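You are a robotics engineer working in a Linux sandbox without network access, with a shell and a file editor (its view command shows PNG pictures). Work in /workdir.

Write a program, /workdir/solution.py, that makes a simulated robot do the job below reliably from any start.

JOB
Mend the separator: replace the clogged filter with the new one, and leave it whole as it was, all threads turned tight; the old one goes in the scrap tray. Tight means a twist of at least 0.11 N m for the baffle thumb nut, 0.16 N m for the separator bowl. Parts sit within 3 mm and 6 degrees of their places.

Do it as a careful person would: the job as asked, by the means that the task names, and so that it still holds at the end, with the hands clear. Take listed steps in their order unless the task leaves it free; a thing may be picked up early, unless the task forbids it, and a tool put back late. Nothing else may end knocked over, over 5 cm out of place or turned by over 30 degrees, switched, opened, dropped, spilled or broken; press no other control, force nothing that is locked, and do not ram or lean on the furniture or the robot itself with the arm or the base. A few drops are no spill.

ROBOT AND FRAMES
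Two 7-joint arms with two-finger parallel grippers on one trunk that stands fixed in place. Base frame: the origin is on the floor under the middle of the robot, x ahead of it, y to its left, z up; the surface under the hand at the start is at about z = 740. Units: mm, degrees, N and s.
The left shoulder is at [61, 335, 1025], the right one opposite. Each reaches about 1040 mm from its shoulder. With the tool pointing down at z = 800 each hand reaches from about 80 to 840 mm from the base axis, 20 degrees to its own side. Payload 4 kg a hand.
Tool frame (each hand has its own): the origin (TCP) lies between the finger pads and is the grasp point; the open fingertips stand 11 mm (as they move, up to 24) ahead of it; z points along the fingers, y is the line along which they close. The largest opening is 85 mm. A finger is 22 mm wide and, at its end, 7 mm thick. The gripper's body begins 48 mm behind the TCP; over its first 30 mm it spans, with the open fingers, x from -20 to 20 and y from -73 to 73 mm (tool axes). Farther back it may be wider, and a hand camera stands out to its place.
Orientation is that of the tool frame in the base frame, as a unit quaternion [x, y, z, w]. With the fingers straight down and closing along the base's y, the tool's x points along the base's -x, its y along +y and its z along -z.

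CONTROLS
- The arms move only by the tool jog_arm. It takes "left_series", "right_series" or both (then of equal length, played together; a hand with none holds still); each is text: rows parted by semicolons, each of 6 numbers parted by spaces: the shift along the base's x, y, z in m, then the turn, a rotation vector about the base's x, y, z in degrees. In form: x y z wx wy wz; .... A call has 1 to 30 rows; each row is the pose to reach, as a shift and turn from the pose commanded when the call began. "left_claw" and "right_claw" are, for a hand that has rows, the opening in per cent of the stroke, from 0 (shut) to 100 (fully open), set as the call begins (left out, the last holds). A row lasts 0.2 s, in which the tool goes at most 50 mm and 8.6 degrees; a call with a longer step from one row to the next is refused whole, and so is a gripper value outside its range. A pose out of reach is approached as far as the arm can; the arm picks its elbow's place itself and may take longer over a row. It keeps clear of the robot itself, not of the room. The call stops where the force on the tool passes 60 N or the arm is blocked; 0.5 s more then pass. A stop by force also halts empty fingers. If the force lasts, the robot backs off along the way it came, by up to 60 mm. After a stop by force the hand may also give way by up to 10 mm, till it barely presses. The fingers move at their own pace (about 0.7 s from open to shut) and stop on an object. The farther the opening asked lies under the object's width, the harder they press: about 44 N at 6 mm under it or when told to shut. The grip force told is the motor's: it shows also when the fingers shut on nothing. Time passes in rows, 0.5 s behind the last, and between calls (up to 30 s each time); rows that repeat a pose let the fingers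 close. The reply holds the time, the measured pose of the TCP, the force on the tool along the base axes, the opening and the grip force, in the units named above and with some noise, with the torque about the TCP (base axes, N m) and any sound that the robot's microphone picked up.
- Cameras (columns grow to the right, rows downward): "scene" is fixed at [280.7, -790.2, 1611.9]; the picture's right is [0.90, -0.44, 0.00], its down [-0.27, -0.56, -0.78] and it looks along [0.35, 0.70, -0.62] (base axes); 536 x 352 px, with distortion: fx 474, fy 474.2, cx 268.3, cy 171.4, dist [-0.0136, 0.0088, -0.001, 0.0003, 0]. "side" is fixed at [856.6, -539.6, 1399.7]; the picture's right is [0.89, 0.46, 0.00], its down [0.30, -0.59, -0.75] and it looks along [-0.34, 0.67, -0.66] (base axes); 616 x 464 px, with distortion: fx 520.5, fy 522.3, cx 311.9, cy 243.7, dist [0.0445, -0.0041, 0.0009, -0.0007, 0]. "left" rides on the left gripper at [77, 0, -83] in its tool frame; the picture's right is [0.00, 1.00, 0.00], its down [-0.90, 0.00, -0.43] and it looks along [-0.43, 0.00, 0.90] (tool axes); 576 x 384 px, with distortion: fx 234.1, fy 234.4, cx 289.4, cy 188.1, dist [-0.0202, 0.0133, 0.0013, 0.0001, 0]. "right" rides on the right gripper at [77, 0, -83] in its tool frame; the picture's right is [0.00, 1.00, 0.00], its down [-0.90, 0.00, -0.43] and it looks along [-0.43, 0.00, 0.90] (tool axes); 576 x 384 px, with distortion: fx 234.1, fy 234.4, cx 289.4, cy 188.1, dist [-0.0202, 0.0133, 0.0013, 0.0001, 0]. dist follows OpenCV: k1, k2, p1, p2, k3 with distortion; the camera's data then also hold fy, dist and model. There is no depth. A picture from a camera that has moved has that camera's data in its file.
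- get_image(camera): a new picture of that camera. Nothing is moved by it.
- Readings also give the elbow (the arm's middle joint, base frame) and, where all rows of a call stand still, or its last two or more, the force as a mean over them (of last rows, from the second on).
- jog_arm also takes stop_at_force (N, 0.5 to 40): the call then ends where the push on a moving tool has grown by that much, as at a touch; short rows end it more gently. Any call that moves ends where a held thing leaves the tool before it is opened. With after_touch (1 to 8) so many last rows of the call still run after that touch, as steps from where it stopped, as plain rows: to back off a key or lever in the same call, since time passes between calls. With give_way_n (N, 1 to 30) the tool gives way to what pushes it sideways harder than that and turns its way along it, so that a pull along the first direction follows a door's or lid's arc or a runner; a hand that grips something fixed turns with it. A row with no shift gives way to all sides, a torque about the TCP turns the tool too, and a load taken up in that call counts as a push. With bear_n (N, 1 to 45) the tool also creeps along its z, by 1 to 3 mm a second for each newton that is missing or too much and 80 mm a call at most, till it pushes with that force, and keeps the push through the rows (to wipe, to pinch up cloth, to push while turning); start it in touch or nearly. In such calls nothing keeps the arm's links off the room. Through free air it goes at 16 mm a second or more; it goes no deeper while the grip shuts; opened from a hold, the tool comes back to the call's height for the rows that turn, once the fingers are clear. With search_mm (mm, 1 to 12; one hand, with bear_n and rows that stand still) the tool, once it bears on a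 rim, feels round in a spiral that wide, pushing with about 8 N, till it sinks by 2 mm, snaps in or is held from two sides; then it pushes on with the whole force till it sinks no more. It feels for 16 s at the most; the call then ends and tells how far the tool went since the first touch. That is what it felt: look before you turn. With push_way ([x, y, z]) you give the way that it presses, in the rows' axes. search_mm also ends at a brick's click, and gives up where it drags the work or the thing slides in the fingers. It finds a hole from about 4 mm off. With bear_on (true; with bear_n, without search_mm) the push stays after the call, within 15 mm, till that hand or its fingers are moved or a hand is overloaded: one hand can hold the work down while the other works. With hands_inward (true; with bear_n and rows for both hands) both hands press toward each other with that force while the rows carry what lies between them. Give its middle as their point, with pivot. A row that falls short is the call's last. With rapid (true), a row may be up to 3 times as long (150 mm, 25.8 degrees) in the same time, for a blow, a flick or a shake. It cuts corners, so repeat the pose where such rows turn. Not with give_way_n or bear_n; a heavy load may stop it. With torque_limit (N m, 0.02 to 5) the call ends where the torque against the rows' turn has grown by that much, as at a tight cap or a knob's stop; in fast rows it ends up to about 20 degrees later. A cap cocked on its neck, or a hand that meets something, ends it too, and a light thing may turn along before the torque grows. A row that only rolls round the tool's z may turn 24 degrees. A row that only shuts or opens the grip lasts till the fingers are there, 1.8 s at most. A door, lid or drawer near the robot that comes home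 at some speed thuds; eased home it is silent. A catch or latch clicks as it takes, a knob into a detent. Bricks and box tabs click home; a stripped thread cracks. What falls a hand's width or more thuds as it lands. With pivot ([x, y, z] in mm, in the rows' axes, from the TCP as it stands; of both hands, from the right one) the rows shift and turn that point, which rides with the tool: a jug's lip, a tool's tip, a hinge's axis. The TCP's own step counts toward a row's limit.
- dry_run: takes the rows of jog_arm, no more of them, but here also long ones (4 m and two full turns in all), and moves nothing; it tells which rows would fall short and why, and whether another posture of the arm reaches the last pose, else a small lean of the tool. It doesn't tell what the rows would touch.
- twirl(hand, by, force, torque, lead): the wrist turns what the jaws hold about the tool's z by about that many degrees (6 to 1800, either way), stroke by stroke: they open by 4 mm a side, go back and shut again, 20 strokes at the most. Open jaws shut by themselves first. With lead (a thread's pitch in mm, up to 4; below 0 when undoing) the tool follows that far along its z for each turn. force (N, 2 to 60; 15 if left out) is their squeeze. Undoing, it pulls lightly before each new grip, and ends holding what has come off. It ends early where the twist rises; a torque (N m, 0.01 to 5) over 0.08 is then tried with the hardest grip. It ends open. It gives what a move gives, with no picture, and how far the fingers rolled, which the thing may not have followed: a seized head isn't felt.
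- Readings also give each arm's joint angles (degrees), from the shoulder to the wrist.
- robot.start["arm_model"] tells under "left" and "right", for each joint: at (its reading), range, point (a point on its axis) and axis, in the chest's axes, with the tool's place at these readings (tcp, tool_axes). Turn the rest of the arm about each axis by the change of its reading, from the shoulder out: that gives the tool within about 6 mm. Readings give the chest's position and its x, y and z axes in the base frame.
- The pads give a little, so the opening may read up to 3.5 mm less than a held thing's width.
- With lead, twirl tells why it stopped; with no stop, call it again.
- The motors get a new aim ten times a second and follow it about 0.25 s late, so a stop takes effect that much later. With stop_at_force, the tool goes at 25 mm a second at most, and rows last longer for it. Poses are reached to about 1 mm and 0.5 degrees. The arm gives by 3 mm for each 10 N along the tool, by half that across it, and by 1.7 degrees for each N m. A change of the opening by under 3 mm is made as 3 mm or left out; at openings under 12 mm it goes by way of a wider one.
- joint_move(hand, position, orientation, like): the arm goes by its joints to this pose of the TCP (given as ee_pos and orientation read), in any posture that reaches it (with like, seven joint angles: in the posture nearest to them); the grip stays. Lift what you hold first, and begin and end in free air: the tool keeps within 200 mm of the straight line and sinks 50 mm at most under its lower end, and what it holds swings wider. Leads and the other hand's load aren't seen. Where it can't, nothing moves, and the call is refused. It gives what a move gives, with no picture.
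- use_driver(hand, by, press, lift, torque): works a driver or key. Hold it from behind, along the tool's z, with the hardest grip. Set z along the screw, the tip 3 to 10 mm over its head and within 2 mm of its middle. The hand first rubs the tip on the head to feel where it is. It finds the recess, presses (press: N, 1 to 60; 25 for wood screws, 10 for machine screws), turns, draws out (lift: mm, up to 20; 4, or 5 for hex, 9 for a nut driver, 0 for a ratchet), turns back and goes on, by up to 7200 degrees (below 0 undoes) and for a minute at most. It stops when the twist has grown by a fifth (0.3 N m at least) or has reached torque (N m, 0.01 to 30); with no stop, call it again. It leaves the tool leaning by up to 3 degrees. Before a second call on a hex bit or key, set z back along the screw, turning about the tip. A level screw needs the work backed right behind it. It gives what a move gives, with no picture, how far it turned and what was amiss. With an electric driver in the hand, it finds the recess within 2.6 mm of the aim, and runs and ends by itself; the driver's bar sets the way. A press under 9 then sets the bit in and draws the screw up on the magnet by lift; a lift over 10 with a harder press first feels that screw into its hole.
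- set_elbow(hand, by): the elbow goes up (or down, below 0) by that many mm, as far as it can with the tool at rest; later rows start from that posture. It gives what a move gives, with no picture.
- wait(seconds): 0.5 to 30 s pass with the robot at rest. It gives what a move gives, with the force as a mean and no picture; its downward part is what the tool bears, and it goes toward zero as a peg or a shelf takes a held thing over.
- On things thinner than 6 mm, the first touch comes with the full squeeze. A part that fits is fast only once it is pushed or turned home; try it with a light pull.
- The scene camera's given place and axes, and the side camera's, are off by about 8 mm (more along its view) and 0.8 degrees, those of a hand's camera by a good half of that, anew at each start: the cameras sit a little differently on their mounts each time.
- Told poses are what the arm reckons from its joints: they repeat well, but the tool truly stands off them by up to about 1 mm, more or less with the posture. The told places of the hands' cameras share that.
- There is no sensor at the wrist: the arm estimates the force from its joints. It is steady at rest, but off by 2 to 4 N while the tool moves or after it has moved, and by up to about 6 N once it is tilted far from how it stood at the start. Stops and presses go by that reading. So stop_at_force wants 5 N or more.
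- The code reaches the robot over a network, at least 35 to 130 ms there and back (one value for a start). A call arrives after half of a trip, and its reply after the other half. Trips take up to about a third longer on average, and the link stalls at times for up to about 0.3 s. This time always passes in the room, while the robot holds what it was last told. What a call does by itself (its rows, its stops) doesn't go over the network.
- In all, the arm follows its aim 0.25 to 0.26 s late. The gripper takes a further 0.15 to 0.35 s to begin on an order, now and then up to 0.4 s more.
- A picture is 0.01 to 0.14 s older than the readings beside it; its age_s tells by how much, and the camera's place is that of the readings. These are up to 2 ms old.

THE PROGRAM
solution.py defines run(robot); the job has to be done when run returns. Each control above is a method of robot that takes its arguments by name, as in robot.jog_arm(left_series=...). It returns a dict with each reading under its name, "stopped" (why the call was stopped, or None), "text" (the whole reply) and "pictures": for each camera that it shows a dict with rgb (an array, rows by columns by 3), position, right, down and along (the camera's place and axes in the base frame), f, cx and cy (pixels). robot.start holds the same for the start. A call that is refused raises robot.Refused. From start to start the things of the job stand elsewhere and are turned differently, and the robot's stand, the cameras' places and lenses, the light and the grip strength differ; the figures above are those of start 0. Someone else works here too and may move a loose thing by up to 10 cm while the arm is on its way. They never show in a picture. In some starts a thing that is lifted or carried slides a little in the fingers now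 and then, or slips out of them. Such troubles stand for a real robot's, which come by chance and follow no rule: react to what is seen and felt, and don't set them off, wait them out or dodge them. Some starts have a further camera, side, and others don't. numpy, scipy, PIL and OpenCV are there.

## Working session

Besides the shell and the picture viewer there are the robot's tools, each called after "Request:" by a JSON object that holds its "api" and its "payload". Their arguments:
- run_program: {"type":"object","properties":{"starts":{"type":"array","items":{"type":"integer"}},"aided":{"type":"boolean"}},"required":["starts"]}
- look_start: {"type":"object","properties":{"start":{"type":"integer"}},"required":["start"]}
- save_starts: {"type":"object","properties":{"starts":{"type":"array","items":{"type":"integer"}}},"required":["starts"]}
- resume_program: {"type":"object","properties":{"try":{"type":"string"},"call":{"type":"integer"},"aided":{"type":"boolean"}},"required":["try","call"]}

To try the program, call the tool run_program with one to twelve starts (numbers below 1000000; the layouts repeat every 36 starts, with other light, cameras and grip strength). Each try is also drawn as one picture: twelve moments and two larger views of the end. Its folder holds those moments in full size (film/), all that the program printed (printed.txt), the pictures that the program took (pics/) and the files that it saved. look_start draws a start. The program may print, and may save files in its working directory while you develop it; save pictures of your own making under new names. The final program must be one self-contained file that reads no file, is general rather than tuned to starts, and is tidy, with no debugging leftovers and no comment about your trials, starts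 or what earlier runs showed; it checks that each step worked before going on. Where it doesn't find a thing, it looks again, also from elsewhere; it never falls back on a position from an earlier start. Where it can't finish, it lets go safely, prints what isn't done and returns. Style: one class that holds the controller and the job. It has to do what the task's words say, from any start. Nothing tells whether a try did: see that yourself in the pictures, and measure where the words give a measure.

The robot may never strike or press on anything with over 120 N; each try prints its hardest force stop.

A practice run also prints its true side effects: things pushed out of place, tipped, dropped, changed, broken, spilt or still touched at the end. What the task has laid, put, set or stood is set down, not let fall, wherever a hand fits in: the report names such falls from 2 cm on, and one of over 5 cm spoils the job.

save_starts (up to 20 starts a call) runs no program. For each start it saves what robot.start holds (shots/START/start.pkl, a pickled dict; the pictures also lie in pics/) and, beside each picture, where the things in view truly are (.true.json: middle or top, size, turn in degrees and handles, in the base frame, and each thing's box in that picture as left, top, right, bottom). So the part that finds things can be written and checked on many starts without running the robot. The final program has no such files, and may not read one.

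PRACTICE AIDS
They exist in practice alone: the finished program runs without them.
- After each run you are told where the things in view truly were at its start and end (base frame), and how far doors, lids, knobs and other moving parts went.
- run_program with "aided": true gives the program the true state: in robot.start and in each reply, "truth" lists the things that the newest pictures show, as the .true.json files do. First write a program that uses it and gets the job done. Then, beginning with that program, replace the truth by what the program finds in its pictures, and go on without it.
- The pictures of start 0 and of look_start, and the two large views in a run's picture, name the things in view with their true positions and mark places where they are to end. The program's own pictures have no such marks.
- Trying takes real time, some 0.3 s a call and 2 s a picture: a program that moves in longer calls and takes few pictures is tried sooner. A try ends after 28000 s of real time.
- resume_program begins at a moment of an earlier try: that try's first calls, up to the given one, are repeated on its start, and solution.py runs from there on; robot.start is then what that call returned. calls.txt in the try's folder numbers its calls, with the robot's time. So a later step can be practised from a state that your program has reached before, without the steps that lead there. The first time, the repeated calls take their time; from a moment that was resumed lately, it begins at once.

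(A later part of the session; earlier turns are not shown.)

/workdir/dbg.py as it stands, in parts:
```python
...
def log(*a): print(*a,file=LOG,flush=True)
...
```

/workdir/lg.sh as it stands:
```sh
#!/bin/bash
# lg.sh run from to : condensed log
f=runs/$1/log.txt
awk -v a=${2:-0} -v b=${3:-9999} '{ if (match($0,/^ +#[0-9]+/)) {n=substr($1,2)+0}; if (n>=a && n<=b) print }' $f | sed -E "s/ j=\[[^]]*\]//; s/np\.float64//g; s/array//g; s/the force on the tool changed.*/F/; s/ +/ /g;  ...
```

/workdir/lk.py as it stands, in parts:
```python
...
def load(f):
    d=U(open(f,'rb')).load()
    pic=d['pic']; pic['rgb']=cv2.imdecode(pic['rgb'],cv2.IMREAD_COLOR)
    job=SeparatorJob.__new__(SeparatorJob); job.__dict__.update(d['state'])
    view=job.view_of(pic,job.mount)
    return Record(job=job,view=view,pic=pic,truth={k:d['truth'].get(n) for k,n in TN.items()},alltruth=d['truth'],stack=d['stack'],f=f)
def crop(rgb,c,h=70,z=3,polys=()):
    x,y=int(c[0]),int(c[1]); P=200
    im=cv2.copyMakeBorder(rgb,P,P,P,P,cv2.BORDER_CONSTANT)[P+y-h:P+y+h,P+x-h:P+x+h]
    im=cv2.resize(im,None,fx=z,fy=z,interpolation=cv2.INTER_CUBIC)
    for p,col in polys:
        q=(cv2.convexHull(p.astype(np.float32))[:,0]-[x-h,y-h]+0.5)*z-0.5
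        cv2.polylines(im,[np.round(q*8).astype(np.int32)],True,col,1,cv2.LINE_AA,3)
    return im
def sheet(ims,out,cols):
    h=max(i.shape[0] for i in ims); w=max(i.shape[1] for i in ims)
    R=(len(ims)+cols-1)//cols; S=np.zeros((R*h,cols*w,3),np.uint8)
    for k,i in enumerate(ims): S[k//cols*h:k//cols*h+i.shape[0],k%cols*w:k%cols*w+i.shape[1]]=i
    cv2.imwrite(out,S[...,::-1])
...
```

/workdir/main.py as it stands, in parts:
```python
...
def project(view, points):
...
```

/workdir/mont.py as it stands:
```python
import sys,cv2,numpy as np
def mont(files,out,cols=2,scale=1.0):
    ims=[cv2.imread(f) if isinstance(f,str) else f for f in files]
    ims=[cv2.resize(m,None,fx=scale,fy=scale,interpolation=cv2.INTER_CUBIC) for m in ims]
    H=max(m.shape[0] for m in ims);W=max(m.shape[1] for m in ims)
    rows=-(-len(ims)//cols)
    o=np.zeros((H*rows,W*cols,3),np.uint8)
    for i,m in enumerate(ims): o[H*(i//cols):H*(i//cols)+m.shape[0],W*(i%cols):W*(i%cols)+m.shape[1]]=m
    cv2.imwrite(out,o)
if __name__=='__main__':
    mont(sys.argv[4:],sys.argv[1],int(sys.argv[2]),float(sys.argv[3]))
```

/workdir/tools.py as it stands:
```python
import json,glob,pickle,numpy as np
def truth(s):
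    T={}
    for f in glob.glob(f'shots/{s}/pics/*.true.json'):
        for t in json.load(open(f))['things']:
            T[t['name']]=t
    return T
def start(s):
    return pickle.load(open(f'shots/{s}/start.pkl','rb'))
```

```bash
cd /workdir; for s in 2 5 6 9 13; do echo == $s; grep -E "^< twist|^> tighten" runs/019_start$s/log.txt | sed -E 's/np.float64//g; s/([0-9]\.[0-9]{2})[0-9]+/\1/g' | cut -c1-100; done; W=170 ./lg.sh 019_start1 52 70
```

```text
== 2
> tighten ['nut'] call 252
< twist ['nut', (826.30)] -0.03 [-0.08  0.02]
< twist ['nut', (822.70)] -0.00 [-0.01  0.  ]
< twist ['nut', (822.25)] 0.06 [0.07 0.05]
< twist ['nut', (820.24)] -0.00 [ 0.02 -0.03]
< twist ['nut', 820.0] 0.06 [0.1  0.02]
< twist ['nut', 820.0] 0.03 [0.02 0.04]
< twist ['nut', 820.0] 0.09 [0.09 0.15 0.08 0.05]
< twist ['nut', 820.0] 0.04 [0.03 0.06]
< twist ['nut', 820.0] 0.02 [-0.07  0.11]
< twist ['nut', 820.0] 0.05 [0.07 0.05]
< twist ['nut', 820.0] 0.04 [0.   0.08]
< twist ['nut', 820.0] 0.03 [0.   0.07]
< twist ['nut', 820.0] 0.09 [0.18 0.08 0.04]
< twist ['nut', 820.0] 0.03 [-0.01  0.07]
< twist ['nut', 820.0] 0.06 [0.1  0.02]
< twist ['nut', 820.0] 0.02 [0.04 0.01]
< twist ['nut', 820.0] 0.12 [0.06 0.21 0.21 0.03]
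== 5
> tighten ['nut'] call 256
< twist ['nut', (821.05)] -0.00 [ 0.   -0.01]
< twist ['nut', (820.02)] 0.08 [0.05 0.11]
< twist ['nut', 820.0] 0.09 [0.14 0.06]
< twist ['nut', 820.0] 0.03 [0.02 0.05]
< twist ['nut', 820.0] 0.04 [0.   0.08]
< twist ['nut', 820.0] 0.03 [-0.01  0.08]
< twist ['nut', 820.0] 0.04 [0.01 0.09]
< twist ['nut', 820.0] 0.07 [0.04 0.1 ]
< twist ['nut', 820.0] 0.02 [-0.01  0.07]
< twist ['nut', 820.0] 0.01 [0.   0.02]
< twist ['nut', 820.0] -0.00 [-0.01  0.  ]
< twist ['nut', 820.0] 0.06 [0.11 0.03]
< twist ['nut', 820.0] 0.09 [0.11 0.08]
< twist ['nut', 820.0] 0.05 [0.02 0.09]
< twist ['nut', 820.0] 0.05 [0.01 0.09]
< twist ['nut', 820.0] 0.00 [-0.02  0.03]
< twist ['nut', 820.0] 0.01 [0.   0.02]
< twist ['nut', 820.0] 0.03 [0.   0.08]
< twist ['nut', 820.0] 0.05 [0.11 0.  ]
== 6
> tighten ['nut'] call 268
< twist ['nut', (826.32)] -0.03 [-0.08  0.01]
< twist ['nut', (820.82)] -0.03 [-0.15  0.09]
< twist ['nut', 820.0] 0.14 [0.38 0.07 0.08 0.06]
< twist ['nut', 820.0] 0.09 [0.21 0.06 0.01]
< twist ['nut', 820.0] 0.07 [0.   0.14]
< twist ['nut', 820.0] 0.15 [0.1  0.16 0.2  0.18]
< twist ['nut', 820.0] 0.22 [0.38 0.17 0.21 0.12]
< twist ['nut', 820.0] 0.23 [0.3  0.18 0.21 0.26]
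< twist ['nut', 820.0] 0.05 [0.09 0.02]
< twist ['nut', 820.0] 0.06 [0.03 0.09]
< twist ['nut', 820.0] 0.22 [ 0.45  0.21  0.35 -0.1 ]
< twist ['nut', 820.0] -0.01 [-0.02 -0.01]
< twist ['nut', 820.0] 0.09 [0.17 0.01]
< twist ['nut', 820.0] 0.18 [0.27 0.21 0.14 0.11]
< twist ['nut', 820.0] 0.19 [0.09 0.18 0.36 0.14]
< twist ['nut', 820.0] 0.01 [0.03 0.01]
< twist ['nut', 820.0] 0.08 [0.02 0.15]
== 9
> tighten ['nut'] call 259
< twist ['nut', (820.56)] -0.02 [-0.04 -0.01]
< twist ['nut', 820.0] 0.18 [0.2  0.22 0.12 0.19]
< twist ['nut', 820.0] 0.24 [0.26 0.3  0.26 0.15]
< twist ['nut', 820.0] 0.25 [0.21 0.23 0.27 0.32]
< twist ['nut', 820.0] 0.21 [0.08 0.19 0.23 0.37]
< twist ['nut', 820.0] 0.22 [0.14 0.17 0.27 0.3 ]
< twist ['nut', 820.0] 0.26 [0.15 0.23 0.35 0.31]
< twist ['nut', 820.0] 0.28 [0.17 0.22 0.34 0.39]
> tighten ['bowl'] call 581
< twist ['bowl', (784.07)] -0.00 [-0.01  0.  ]
< twist ['bowl', 784.0] 0.63 [0.79 0.83 0.55 0.35]
== 13
> tighten ['nut'] call 245
< twist ['nut', (820.61)] -0.03 [-0.05 -0.02]
< twist ['nut', 820.0] 0.07 [0.06 0.09]
< twist ['nut', 820.0] 0.09 [-0.08  0.26]
< twist ['nut', 820.0] 0.14 [0.35 0.02 0.08 0.11]
< twist ['nut', 820.0] 0.05 [0.1  0.01]
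< twist ['nut', 820.0] 0.13 [0.1  0.21 0.08 0.13]
< twist ['nut', 820.0] 0.11 [0.12 0.17 0.12 0.04]
< twist ['nut', 820.0] 0.06 [0.05 0.08]
< twist ['nut', 820.0] 0.15 [0.07 0.15 0.25 0.14]
< twist ['nut', 820.0] 0.03 [ 0.12 -0.06]
< twist ['nut', 820.0] 0.18 [0.27 0.07 0.24 0.16]
< twist ['nut', 820.0] 0.13 [0.23 0.03 0.12 0.15]
< twist ['nut', 820.0] 0.09 [0.11 0.1  0.07]
< twist ['nut', 820.0] 0.02 [-0.04  0.08]
< twist ['nut', 820.0] 0.05 [0.02 0.09]
< twist ['nut', 820.0] 0.01 [-0.06  0.09]
< twist ['nut', 820.0] 0.00 [ 0.02 -0.01]
< twist ['nut', 820.0] 0.14 [0.06 0.19 0.11 0.22]
< twist ['nut', 820.0] 0.16 [0.06 0.19 0.19 0.2 ]
< twist ['nut', 820.0] 0.07 [-0.07  0.22]
< twist ['nut', 820.0] 0.04 [0.02 0.08]
< twist ['nut', 820.0] 0.1 [0.06 0.14]
 #52 jog_arm[1] t=97.9 p=[666.3, -150.9, 823.1] F=[0.1, 0.1, -1.0] Tz=0.16 gap=49.7/0.1 {claw: 58.82} 
 #53 jog_arm[1] t=98.7 p=[666.4, -150.9, 823.5] F=[0.2, 0.1, -0.9] Tz=0.16 gap=49.7/0.1 {} 
 #54 jog_arm[12] t=102.8 p=[666.3, -150.7, 823.4] F=[-0.6, -1.1, -0.4] Tz=0.08 gap=49.7/0.0 {} 
 #55 jog_arm[1] t=104.0 p=[665.7, -151.5, 824.5] F=[0.3, 0.6, 1.0] Tz=0.17 gap=38.9/34.1 {claw: 35.29} 
 #56 jog_arm[12] t=108.2 p=[664.9, -149.9, 825.3] F=[-0.9, 3.2, -0.3] Tz=0.12 gap=38.9/34.6 {} 
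 #57 jog_arm[1] t=109.4 p=[666.0, -151.4, 824.1] F=[-0.6, 0.2, -2.5] Tz=0.18 gap=50.0/0.1 {claw: 58.82} 
 #58 jog_arm[1] t=110.2 p=[666.0, -151.1, 824.4] F=[-0.5, 0.0, -2.4] Tz=0.17 gap=50.0/0.1 {} 
 #59 jog_arm[12] t=114.0 p=[665.9, -150.4, 824.1] F=[-1.3, 1.6, -0.9] Tz=0.11 gap=50.0/0.0 {} 
 #60 jog_arm[1] t=115.1 p=[666.1, -150.7, 825.1] F=[-2.1, 0.6, 1.4] Tz=0.21 gap=39.6/36.0 {claw: 35.29} 
 #61 jog_arm[12] t=118.9 p=[665.7, -150.3, 825.2] F=[-1.5, 1.2, 2.6] Tz=0.05 gap=39.6/36.5 {} 
 #62 jog_arm[1] t=120.0 p=[665.6, -151.6, 824.7] F=[-0.2, -1.2, 0.3] Tz=0.16 gap=50.4/0.0 {claw: 58.82} 
 #63 jog_arm[1] t=120.8 p=[665.8, -151.5, 823.8] F=[-0.2, -1.1, 0.6] Tz=0.16 gap=50.4/0.1 {} 
 #64 jog_arm[2] t=121.8 p=[665.7, -151.4, 823.5] F=[-0.3, -1.2, -0.1] Tz=0.15 gap=50.4/0.1 {} 
 #65 jog_arm[1] t=123.0 p=[665.7, -150.5, 824.9] F=[0.9, 0.1, 2.0] Tz=0.02 gap=39.6/33.1 {claw: 35.29} 
 #66 jog_arm[4] t=124.6 p=[665.9, -149.6, 825.3] F=[-0.1, 0.6, 1.2] Tz=0.14 gap=39.6/41.1 {} 
< take ['bowl'] None (([-0.01, -0. , 1.25]), (0.3))
 #67 jog_arm[3] t=125.8 p=[665.7, -151.6, 832.2] F=[-0.6, -0.7, -2.9] Tz=0.16 gap=39.6/0.5 {} ['HOLD bow [ 0.8 -0. -0. ] tilt 0']
Traceback (most recent call last):
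 File "solution.py", line 1040, in run
 try: DEV(job) if 'DEV' in globals() else job.run()
 ~~~~~~~^^
 File "solution.py", line 968, in run
 self.park('bowl')
 ~~~~~~~~~^^^^^^^^
 File "solution.py", line 1024, in g
 r=f(self,*a,**k)
 File "solution.py", line 888, in park
 self.take_off(name)
 ~~~~~~~~~~~~~^^^^^^
 File "solution.py", line 1024, in g
 r=f(self,*a,**k)
 File "solution.py", line 838, in take_off
 self.move(self.aim + 9 * UP, 3)
 ~~~~~~~~~^^^^^^^^^^^^^^^^^^^^^^
 File "solution.py", line 280, in move
 self.check_hold()
 ~~~~~~~~~~~~~~~^^
 File "solution.py", line 331, in check_hold
 raise Lost()
<run_path>.Lost
```

```bash
cd /workdir; W=190 ./lg.sh 019_start2 330 420 | grep -v "claw: 42" | cut -c1-170
```

```text
 #330 jog_arm[4] t=552.1 p=[713.2, -99.8, 848.1] F=[0.2, 2.2, 1.3] Tz=-0.02 gap=25.2/29.5 {} 
 #331 wait[] t=553.2 p=[713.3, -99.8, 848.1] F=[0.8, 2.4, 1.7] Tz=-0.03 gap=25.2/29.5 
 #333 wait[] t=555.4 p=[713.2, -100.2, 847.8] F=[-0.5, 0.4, -1.2] Tz=-0.08 gap=36.4/0.1 
< twist ['nut', (822.25)] 0.06 [0.07 0.05]
 #335 jog_arm[1] t=556.8 p=[713.2, -100.2, 847.7] F=[-0.5, 0.4, -1.2] Tz=-0.08 gap=36.4/0.1 {} 
 #336 jog_arm[8] t=559.8 p=[713.0, -100.5, 847.7] F=[-0.2, 1.0, -1.7] Tz=-0.04 gap=36.4/0.3 {} 
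 #337 jog_arm[1] t=560.9 p=[713.3, -99.7, 847.7] F=[0.0, 2.2, -0.3] Tz=-0.05 gap=25.8/25.8 {claw: 18.82} 
 #338 jog_arm[24] t=566.2 p=[713.2, -100.3, 846.6] F=[-0.1, 0.3, 1.4] Tz=-0.13 gap=25.8/25.4 {'torque_limit': 0.3} 
 #340 jog_arm[1] t=567.9 p=[713.0, -99.7, 846.5] F=[-1.1, 1.5, -0.4] Tz=-0.08 gap=36.0/0.0 {} 
 #341 jog_arm[14] t=573.4 p=[713.2, -99.5, 846.1] F=[-1.1, 1.7, 0.6] Tz=0.01 gap=36.0/0.0 {} 
 #342 jog_arm[1] t=574.5 p=[713.3, -99.6, 846.7] F=[0.2, 3.4, 0.3] Tz=0.01 gap=25.8/26.7 {claw: 18.82} 
 #343 jog_arm[24] t=580.0 p=[713.2, -100.5, 845.7] F=[1.0, 0.7, 0.1] Tz=-0.1 gap=25.8/26.8 {'torque_limit': 0.3} 
 #345 jog_arm[1] t=582.1 p=[713.2, -100.3, 845.7] F=[-0.6, 1.6, -1.3] Tz=-0.09 gap=36.0/0.1 {} 
 #346 jog_arm[2] t=583.1 p=[713.0, -100.5, 846.3] F=[-0.9, 1.5, 0.1] Tz=-0.13 gap=36.0/0.0 {} 
 #347 jog_arm[1] t=584.5 p=[713.4, -100.3, 846.2] F=[-0.1, 0.1, 0.5] Tz=-0.1 gap=25.2/25.1 {claw: 18.82} 
 #348 jog_arm[4] t=585.8 p=[713.4, -100.0, 846.1] F=[0.5, 1.3, 1.0] Tz=-0.21 gap=25.2/25.2 {} 
 #349 wait[] t=586.9 p=[713.4, -100.1, 846.0] F=[0.7, 1.5, 1.8] Tz=-0.21 gap=25.2/25.8 
 #351 wait[] t=589.0 p=[712.9, -100.2, 845.2] F=[0.0, 1.7, -0.3] Tz=-0.23 gap=36.4/0.1 
 #353 jog_arm[1] t=590.5 p=[712.9, -100.2, 845.2] F=[0.0, 1.7, -0.2] Tz=-0.24 gap=36.4/0.0 {} 
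 #354 jog_arm[3] t=591.7 p=[713.2, -101.0, 845.7] F=[-0.2, 0.4, -0.2] Tz=-0.2 gap=36.4/0.2 {} 
 #355 jog_arm[1] t=592.8 p=[713.6, -100.1, 845.8] F=[-0.3, 0.3, 1.3] Tz=-0.18 gap=25.5/24.9 {claw: 18.82} 
 #356 jog_arm[4] t=594.1 p=[713.2, -99.9, 845.8] F=[-0.7, 0.1, -0.1] Tz=-0.16 gap=25.5/25.3 {} 
 #357 wait[] t=595.2 p=[713.2, -99.9, 845.8] F=[-1.0, 0.4, -0.1] Tz=-0.18 gap=25.5/24.4 
 #359 wait[] t=597.4 p=[713.2, -99.9, 845.8] F=[-1.4, 0.6, -0.1] Tz=-0.15 gap=35.7/0.0 
< twist ['nut', (820.24)] -0.00 [ 0.02 -0.03]
 #361 jog_arm[1] t=598.8 p=[713.2, -99.9, 845.8] F=[-1.4, 0.6, -0.1] Tz=-0.15 gap=35.7/0.0 {} 
 #362 jog_arm[15] t=604.4 p=[712.8, -100.2, 845.5] F=[-0.4, 1.6, 0.6] Tz=-0.04 gap=35.7/0.1 {} 
 #363 jog_arm[1] t=605.7 p=[713.2, -100.1, 846.1] F=[0.2, 2.1, 0.9] Tz=-0.05 gap=25.2/26.0 {claw: 18.82} 
 #364 jog_arm[24] t=609.8 p=[713.3, -99.8, 844.8] F=[-0.1, 0.3, -0.5] Tz=-0.14 gap=25.5/26.4 {'torque_limit': 0.3} ['stopped in row 14 (right hand): the torque grew by th
 #366 jog_arm[1] t=611.6 p=[713.2, -99.8, 845.9] F=[-0.2, 1.2, 0.0] Tz=-0.11 gap=36.7/0.0 {} 
 #367 jog_arm[1] t=612.8 p=[713.3, -99.8, 846.0] F=[-0.2, 1.0, 0.1] Tz=-0.11 gap=25.5/27.1 {claw: 18.82} 
 #368 jog_arm[4] t=614.1 p=[712.8, -99.3, 845.7] F=[-0.1, 3.3, 0.2] Tz=-0.03 gap=25.2/27.1 {} 
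 #369 wait[] t=615.2 p=[712.8, -99.6, 845.8] F=[-0.9, 4.0, 0.2] Tz=-0.03 gap=25.2/26.2 
 #371 wait[] t=617.3 p=[712.9, -99.6, 845.7] F=[0.2, 0.8, -0.3] Tz=-0.13 gap=36.4/0.0 
 #373 jog_arm[1] t=618.8 p=[712.8, -99.6, 845.7] F=[0.2, 0.8, -0.3] Tz=-0.12 gap=36.4/0.1 {} 
 #374 jog_arm[1] t=620.0 p=[712.9, -99.4, 845.7] F=[0.0, 1.1, -0.4] Tz=-0.11 gap=25.2/23.8 {claw: 18.82} 
 #375 jog_arm[4] t=621.3 p=[713.4, -99.4, 845.6] F=[1.0, 2.9, -0.5] Tz=0.05 gap=25.5/24.9 {} 
 #376 wait[] t=622.3 p=[713.4, -99.6, 845.7] F=[0.8, 3.6, -0.5] Tz=-0.01 gap=25.5/25.0 
 #378 wait[] t=624.5 p=[713.3, -100.4, 845.5] F=[-0.4, 2.2, 0.3] Tz=-0.03 gap=36.0/0.0 
< twist ['nut', 820.0] 0.06 [0.1 0.02]
 #380 jog_arm[1] t=626.0 p=[713.4, -100.4, 845.6] F=[-0.4, 2.2, 0.3] Tz=-0.02 gap=36.0/0.0 {} 
 #381 jog_arm[10] t=630.1 p=[713.4, -100.6, 846.5] F=[-1.5, 1.3, 0.3] Tz=-0.34 gap=36.0/0.0 {} 
 #382 jog_arm[1] t=631.2 p=[713.3, -99.7, 846.0] F=[0.0, 1.4, -0.1] Tz=-0.36 gap=25.8/27.1 {claw: 18.82} 
 #383 jog_arm[24] t=632.6 p=[713.2, -99.1, 845.9] F=[-0.1, 2.7, -0.6] Tz=-0.14 gap=25.5/25.9 {'torque_limit': 0.3} ['stopped in row 4 (right hand): the torque grew by the
 #385 jog_arm[1] t=634.5 p=[713.2, -99.0, 845.9] F=[-0.3, 2.5, -0.7] Tz=-0.12 gap=36.4/0.0 {} 
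 #386 jog_arm[1] t=635.6 p=[713.4, -99.8, 846.1] F=[0.5, 1.0, 0.8] Tz=-0.14 gap=25.2/26.6 {claw: 18.82} 
 #387 jog_arm[4] t=637.0 p=[713.5, -98.5, 845.5] F=[0.8, 2.1, 2.4] Tz=-0.09 gap=25.5/27.1 {} 
 #388 wait[] t=638.0 p=[713.8, -99.0, 845.5] F=[1.7, 4.0, 0.2] Tz=-0.15 gap=25.5/26.5 
 #390 wait[] t=640.2 p=[713.3, -99.4, 844.9] F=[-0.6, 1.8, -0.2] Tz=-0.17 gap=36.4/0.1 
 #392 jog_arm[1] t=641.7 p=[713.3, -99.4, 844.8] F=[-0.6, 1.9, -0.2] Tz=-0.16 gap=36.4/0.0 {} 
 #393 jog_arm[1] t=643.0 p=[713.4, -99.3, 845.5] F=[0.3, 2.7, 0.3] Tz=-0.16 gap=25.2/26.7 {claw: 18.82} 
 #394 jog_arm[4] t=644.4 p=[713.3, -99.8, 845.5] F=[2.4, 0.6, 0.4] Tz=0.07 gap=25.8/27.7 {} 
 #395 wait[] t=645.4 p=[713.3, -99.8, 845.5] F=[2.0, -0.1, 0.2] Tz=-0.01 gap=25.8/28.1 
 #397 wait[] t=647.7 p=[713.0, -99.4, 845.1] F=[0.5, 0.3, 0.5] Tz=-0.05 gap=36.0/0.1 
< twist ['nut', 820.0] 0.03 [0.02 0.04]
 #399 jog_arm[1] t=649.1 p=[712.9, -99.4, 845.0] F=[0.6, 0.3, 0.5] Tz=-0.06 gap=36.0/0.0 {} 
 #400 jog_arm[5] t=651.1 p=[713.1, -99.3, 844.6] F=[-0.1, 1.4, -0.5] Tz=-0.07 gap=36.0/0.0 {} 
 #401 jog_arm[1] t=652.4 p=[713.2, -99.0, 845.8] F=[0.6, 2.8, -0.7] Tz=-0.12 gap=25.8/26.5 {claw: 18.82} 
 #402 jog_arm[24] t=653.6 p=[713.6, -98.8, 845.4] F=[-0.3, 1.7, -0.2] Tz=-0.22 gap=25.5/26.4 {'torque_limit': 0.3} ['stopped in row 4 (right hand): the torque grew by the
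 #404 jog_arm[1] t=655.7 p=[713.3, -100.0, 845.6] F=[-0.8, 1.1, 0.3] Tz=0.05 gap=35.7/0.0 {} 
 #405 jog_arm[1] t=656.8 p=[712.6, -99.1, 846.0] F=[0.3, 2.4, 0.4] Tz=0.0 gap=25.8/26.9 {claw: 18.82} 
 #406 jog_arm[4] t=658.1 p=[713.4, -99.3, 846.0] F=[1.9, 3.8, 1.7] Tz=0.12 gap=25.8/27.0 {} 
 #407 wait[] t=659.2 p=[713.3, -99.3, 846.0] F=[1.5, 3.6, 1.6] Tz=0.06 gap=25.8/26.4 
 #409 wait[] t=661.4 p=[713.1, -100.3, 844.8] F=[-0.8, 0.5, -0.2] Tz=-0.03 gap=36.0/0.1 
 #411 jog_arm[1] t=662.8 p=[713.0, -100.2, 845.9] F=[-0.2, 0.7, -1.4] Tz=-0.05 gap=36.0/0.1 {} 
 #412 jog_arm[1] t=664.0 p=[713.2, -100.1, 846.3] F=[0.5, 0.9, -0.7] Tz=-0.07 gap=25.8/26.8 {claw: 18.82} 
 #413 jog_arm[4] t=665.4 p=[713.6, -99.8, 846.1] F=[1.1, 1.7, 2.0] Tz=0.12 gap=25.5/25.7 {} 
 #414 wait[] t=666.5 p=[713.6, -99.7, 846.1] F=[2.2, 1.5, 1.5] Tz=0.0 gap=25.5/26.7 
 #416 wait[] t=668.6 p=[712.8, -100.1, 845.6] F=[0.4, 0.8, -0.5] Tz=-0.15 gap=35.7/0.1 
 #418 jog_arm[1] t=670.1 p=[712.8, -100.1, 845.6] F=[0.3, 0.8, -0.6] Tz=-0.15 gap=35.7/0.1 {} 
 #419 jog_arm[1] t=671.3 p=[713.0, -100.1, 845.9] F=[1.4, 1.2, 0.3] Tz=-0.14 gap=25.5/27.1 {claw: 18.82} 
 #420 jog_arm[4] t=672.6 p=[713.4, -100.0, 845.7] F=[2.2, 1.4, -0.3] Tz=0.01 gap=25.2/26.2 {} 
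```

```bash
cd /workdir; python - <<'E'
from lk import *
fs=sorted(glob.glob('runs/019_start9/look*.pkl'))
d=load(fs[0]); print(d.truth['nut'])
for r in ['017_start0','017_start3','017_start4','019_start9','019_start2']:
    print(r)
    for f in sorted(glob.glob(f'runs/{r}/look*.pkl')):
        d=load(f)
        if d.truth['nut'] and any(x in d.stack for x in('tighten','lay_on','take_off')):
            g=lambda n:(d.truth[n]['centre'][2],d.truth[n].get('yaw',d.truth[n].get('turned'))) if d.truth[n] else None
            print('  ',f[-7:-4],d.stack[-2],d.job.held,g('nut'),g('bowl'))
E
cat runs/019_start9/printed.txt | head; ls runs/019_start9 | grep -v look
```

```text
{'name': 'baffle thumb nut', 'centre': [665.0, -50.0, 826.0], 'size': [26.0, 26.0, 12.0], 'yaw': -90.0, 'tilt': 0, 'foot_top_z': [820.0, 832.0]}
017_start0
   060 g bowl (826.0, -90.0) (832.0, -65.0)
   119 g nut (843.0, -24.0) (783.0, -60.0)
   132 g nut (842.0, -24.0) (783.0, -60.0)
   151 g old filter (754.0, -124.0) (783.0, -60.0)
   189 g new filter (754.0, -124.0) (783.0, -60.0)
   265 g nut (843.0, -124.0) (783.0, -60.0)
   407 g None (826.0, -158.0) (783.0, -60.0)
   443 g bowl (826.0, -158.0) (872.0, -45.0)
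   610 g None (826.0, -157.0) (820.0, -46.0)
017_start3
   057 g bowl (826.0, -90.0) (832.0, -64.0)
   114 g nut (843.0, -23.0) (783.0, -64.0)
   133 g old filter (754.0, -16.0) (783.0, -64.0)
   165 g new filter (754.0, -16.0) (783.0, -64.0)
   197 g nut (844.0, -16.0) (783.0, -64.0)
   634 g None (826.0, -51.0) (783.0, -64.0)
   654 g bowl (826.0, -51.0) (872.0, -63.0)
   905 g None (826.0, -51.0) (820.0, -64.0)
017_start4
   058 g bowl (826.0, -90.0) (832.0, -66.0)
   115 g nut (842.0, -9.0) (783.0, -63.0)
   134 g old filter (754.0, -10.0) (783.0, -63.0)
   166 g new filter (754.0, -10.0) (783.0, -63.0)
   217 g nut (843.0, 5.0) (783.0, -63.0)
   465 g None (826.0, -25.0) (783.0, -63.0)
   492 g bowl (826.0, -25.0) (873.0, -63.0)
   695 g None (826.0, -24.0) (820.0, -65.0)
019_start9
   067 g bowl (826.0, -90.0) (832.0, -71.0)
   146 g nut (843.0, -15.0) (783.0, 125.0)
   166 g old filter (754.0, 179.0) (783.0, 125.0)
   200 g new filter (754.0, 179.0) (783.0, 125.0)
   241 g nut (843.0, 179.0) (783.0, 125.0)
   555 g None (826.0, 137.0) (783.0, 125.0)
   573 g bowl (826.0, 137.0) (873.0, 125.0)
   659 g None (826.0, 137.0) (820.0, 123.0)
019_start2
   070 g bowl (826.0, -90.0) (832.0, -65.0)
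   149 g nut (843.0, -31.0) (783.0, 111.0)
   169 g old filter (754.0, 160.0) (783.0, 111.0)
   204 g new filter (754.0, 160.0) (783.0, 111.0)
   242 g nut (843.0, 160.0) (783.0, 111.0)
cpu 6
calls.txt
film
film.png
log.txt
pics
printed.txt
solution.py
```

```bash
cd /workdir; ls dev; grep -l twirl runs/*/solution.py dev/* *.py | head -20; for r in runs/0{03,04,05,06,07,08,09,10,11,12}_start0; do grep -h -i -E "twirl|rolled|twist" $r/printed.txt 2>/dev/null | cut -c1-330 | head -8; done | head -60
```

```text
e1.py
main_v1.py
main_v2.py
t1.py
t2.py
t3.py
t4.py
v0.py
runs/004_start0/solution.py
runs/006_start0/solution.py
runs/007_start0/solution.py
runs/012_start0/solution.py
twirl t 48.4 pos [665.3, -49.8, 822.3] q [0.013, 1.0, 0.0, 0.004] F [-0.6, 0.9, -0.3] T [-0.11, -0.14, 0.0] gap 59.6 0.0 j [14.2, 64.3, -32.8, 47.0, 30.6, 74.6, 140.0] stop None []
    TEXT: ['fingers rolled: -180.0', 'strokes: 4']
twirl t 80.6 pos [664.9, -50.4, 823.5] q [0.013, 1.0, 0.003, 0.005] F [0.6, 0.9, -0.2] T [-0.13, 0.14, -0.02] gap 58.9 0.1 j [14.1, 63.8, -31.8, 47.8, 29.5, 73.8, 140.4] stop None []
    TEXT: ['fingers rolled: -180.0', 'strokes: 3']
twirl t 112.5 pos [664.7, -50.3, 826.1] q [0.011, 1.0, 0.003, 0.004] F [-0.2, 1.2, -0.2] T [-0.22, 0.01, -0.05] gap 58.9 0.1 j [14.4, 63.6, -31.2, 47.2, 28.7, 74.3, 141.2] stop None []
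    TEXT: ['fingers rolled: -180.0', 'strokes: 3']
twirl t 145.0 pos [664.8, -50.4, 827.6] q [0.011, 1.0, 0.003, 0.001] F [-1.4, 0.6, -1.5] T [-0.13, -0.02, -0.11] gap 58.9 0.0 j [14.6, 63.7, -30.7, 46.6, 28.0, 74.9, 141.8] stop None []
    TEXT: ['fingers rolled: -180.0', 'strokes: 3']
twirl t 70.2 pos [665.2, -49.7, 823.5] q [-0.176, 0.984, 0.002, 0.003] F [-0.6, 0.9, 0.1] T [-0.12, -0.11, -0.08] gap 58.9 0.1 j [13.4, 64.8, -35.3, 46.8, 32.7, 75.3, 161.1] stop None []
    TEXT: ['fingers rolled: -561.0', 'strokes: 5']
twirl t 123.7 pos [665.0, -50.4, 832.4] q [-0.172, 0.985, 0.003, 0.0] F [0.0, 1.1, -2.3] T [-0.2, 0.12, -0.03] gap 40.0 42.8 j [13.7, 64.2, -34.2, 45.9, 31.1, 76.4, 161.6] stop it has come off its thread and is still held []
    TEXT: ['fingers rolled: -540.0', 'strokes: 4', 'stopped: it has come off its thread and is still held']
twirl t 214.7 pos [665.4, -51.0, 849.0] q [-0.173, 0.985, 0.0, -0.003] F [-1.0, 0.5, 0.0] T [-0.18, -0.14, 0.0] gap 38.9 0.1 j [14.7, 63.4, -32.8, 43.6, 29.5, 79.1, 162.9] stop None []
    TEXT: ['fingers rolled: -740.0', 'strokes: 5']
twirl t 286.4 pos [665.1, -49.7, 851.3] q [-0.172, 0.985, 0.002, 0.002] F [-0.9, 0.8, -0.3] T [-0.11, -0.06, -0.05] gap 38.9 0.1 j [14.6, 62.6, -32.4, 44.8, 29.0, 78.0, 162.6] stop None []
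    TEXT: ['fingers rolled: -720.0', 'strokes: 5']
twirl t 357.1 pos [664.8, -50.1, 859.8] q [-0.168, 0.986, -0.001, -0.002] F [-0.9, 0.7, -1.7] T [-0.15, -0.01, -0.08] gap 26.0 43.7 j [15.0, 62.7, -32.4, 42.7, 28.9, 80.4, 162.7] stop it has come off its thread and is still held []
    TEXT: ['fingers rolled: -720.0', 'strokes: 5', 'stopped: it has come off its thread and is still held']
twirl t 513.0 pos [665.3, -47.8, 851.1] q [-0.418, 0.908, -0.007, -0.003] F [0.4, 1.3, -0.9] T [-0.2, 0.05, -0.01] gap 38.0 0.1 j [32.5, 60.6, 22.3, 44.2, -18.9, 78.1, -147.5] stop None []
    TEXT: ['fingers rolled: 1030.0', 'strokes: 6']
twirl t 573.5 pos [663.7, -48.7, 851.1] q [-0.335, 0.942, -0.005, 0.0] F [-1.3, -0.8, -0.8] T [0.1, -0.11, 0.01] gap 38.0 0.0 j [33.9, 60.3, 26.5, 46.0, -22.9, 77.5, -155.7] stop None []
    TEXT: ['fingers rolled: 730.0', 'strokes: 5']
twirl t 624.8 pos [664.6, -49.3, 850.4] q [0.897, 0.442, 0.0, 0.008] F [-1.3, 1.3, 0.2] T [-0.25, -0.11, 0.07] gap 38.0 0.1 j [22.1, 59.9, -9.4, 44.9, 9.3, 75.7, 23.3] stop the twist at the wrist rose to the torque asked for []
    TEXT: ['fingers rolled: 399.0', 'strokes: 5', 'stopped: the twist at the wrist rose to the torque asked for']
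```

```bash
cd /workdir; python - <<'E'
import re,glob
for f in sorted(glob.glob('runs/019_*/log.txt')):
    out=''
    for l in open(f):
        if l.startswith('> tighten'): out+='\n  '+l.split()[2]+' '
        if 'torque_limit' in l:
            n=re.search(r'jog_arm\[(\d+)\]',l).group(1); m=re.search(r'stopped in row (\d+)',l); g=re.search(r'gap=\S+/(\S+)',l).group(1)
            out+=f"{m.group(1) if m else '-'}/{n} "
    print(f,g if out else '',out)
E
grep -m2 "stopped in row" runs/019_start2/log.txt | sed 's/.*torque_limit//'
```

```text
runs/019_start1/log.txt  
runs/019_start13/log.txt 28.4 
  ['nut'] -/15 -/13 -/13 -/13 -/13 -/13 -/22 -/23 15/23 3/24 3/24 4/24 3/24 4/24 4/24 4/24 3/24 3/24 3/24 3/24 3/24 3/24 3/24 3/24 3/24 3/24 3/24 4/24 4/24 
runs/019_start2/log.txt 26.3 
  ['nut'] -/15 5/14 -/14 -/14 -/14 13/14 6/14 -/24 -/24 14/24 4/24 4/24 4/24 4/24 4/24 4/24 4/24 3/24 10/24 3/24 3/24 24/24 
runs/019_start5/log.txt 24.0 
  ['nut'] -/14 -/12 -/12 -/12 -/12 -/12 -/12 -/21 -/22 4/23 3/24 3/24 3/24 3/24 3/24 4/24 4/24 4/24 4/24 4/24 4/24 4/24 6/24 4/24 4/24 22/24 
runs/019_start6/log.txt 21.6 
  ['nut'] -/15 5/14 -/14 -/14 -/14 -/14 -/14 -/23 21/24 4/24 15/24 4/24 4/24 3/24 4/24 4/24 4/24 4/24 3/24 8/24 5/24 3/24 13/24 
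runs/019_start9/log.txt 35.5 
  ['nut'] -/15 -/13 -/13 -/13 -/13 -/13 -/22 -/24 14/23 3/24 3/24 3/24 3/24 3/24 3/24 
  ['bowl'] -/15 -/13 -/22 -/23 4/23 
      #78 jog_arm[6] t=145.4 p=[682.3, -220.2, 784.4] F=[0.1, -1.3, 2.3] Tz=0.17 gap=39.4/26.8 j=[-10, 69, -54, 60, 52, 73, -21] {'stop_at_force': 6} ['HOLD bow [-0.2 -0.3 -0.7] tilt 0', "stopped in row 6 (right hand): the force on the tool changed by as much as was asked; the commanded pose now lies on the row's line, as far along as the tool got"]
      #157 jog_arm[6] t=311.9 p=[626.0, -11.5, 774.4] F=[-0.6, -0.3, -0.2] Tz=0.01 gap=25.5/26.6 j=[13, 69, -45, 55, 45, 71, -21] {'stop_at_force': 6} ['HOLD nut [-1.1 -0.1  0.6] tilt 0', "stopped in row 6 (right hand): the force on the tool changed by as much as was asked; the commanded pose now lies on the row's line, as far along as the tool got"]
```

```bash
cd /workdir; python - <<'E'
from tools import *
import collections
C=collections.defaultdict(list)
for s in range(36):
    T=truth(s); c=T['separator bowl']['centre']; f=T['new filter']['centre']
    C[tuple(c[:2])].append((s,int(f[0]-c[0]),int(f[1]-c[1])))
st=start(0); print(st['arm_model']['right']['point'][1])
for k,v in sorted(C.items()):
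    sh=np.array([61,-335 if k[1]<25 else 335,1025])
    print(k,[round(np.linalg.norm(np.r_[k,z+309.5]-sh)) for z in (850,880,900)],v)
E
python - <<'E'
import sys; sys.path.insert(0,'/workdir')
import os; os.chdir('/workdir')
from lk import *
ims=[]
for r in ['019_start2','019_start5','019_start13','019_start6']:
    L=[load(f) for f in sorted(glob.glob(f'runs/{r}/look*.pkl'))]
    a=[d for d in L if 'lay_on' in d.stack and d.job.held=='new filter'][0]
    b=[d for d in L if d.stack[-2]=='run' and d.truth['new filter'] and d.truth['new filter']['centre'][2]>800][0]
    c=[d for d in L if 'lay_on' in d.stack and d.job.held=='nut'][0]
    e=[d for d in L if 'take_off' in d.stack and d.job.held=='old filter'][0]
    for d in (a,b,c,e):
        ims.append(crop(d.pic['rgb'],project(d.view,d.job.head[None,:3]+[0,0,20])[0],70,2.2))
sheet(ims,'pics/stud.png',4)
E
```

```text
[58.7, -335.2, 0.0]
(615.0, -150.0) [599, 607, 613] [(33, 8, -58)]
(615.0, -100.0) [617, 624, 629] [(4, 67, -42)]
(615.0, -50.0) [637, 644, 650] [(26, -42, -149), (32, 21, -182), (34, 13, -215)]
(615.0, 0.0) [661, 668, 673] [(7, 62, -14), (10, 84, -101), (14, 66, -140), (24, 60, -127), (28, 36, -220)]
(615.0, 50.0) [637, 644, 650] [(5, 99, 0), (30, 74, -97)]
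(665.0, -150.0) [646, 653, 658] [(1, -20, -90)]
(665.0, -100.0) [662, 669, 674] [(12, -52, 66), (15, -27, 82), (16, -49, 87), (21, 79, -85), (25, 12, -135)]
(665.0, -50.0) [681, 688, 693] [(0, 28, -114), (9, 48, -105), (13, 9, -174), (18, -53, -56), (20, 65, -142), (23, 4, -88)]
(665.0, 0.0) [704, 710, 715] [(19, 80, 41), (22, 94, 19)]
(715.0, -150.0) [693, 699, 704] [(3, 33, -163), (27, -7, -149)]
(715.0, -100.0) [708, 714, 719] [(2, -16, -208), (6, 52, -162), (8, -43, 73), (11, 22, -142), (17, 73, -10), (29, 79, -13), (31, 82, -70)]
(715.0, 50.0) [726, 732, 737] [(35, 13, -121)]
```

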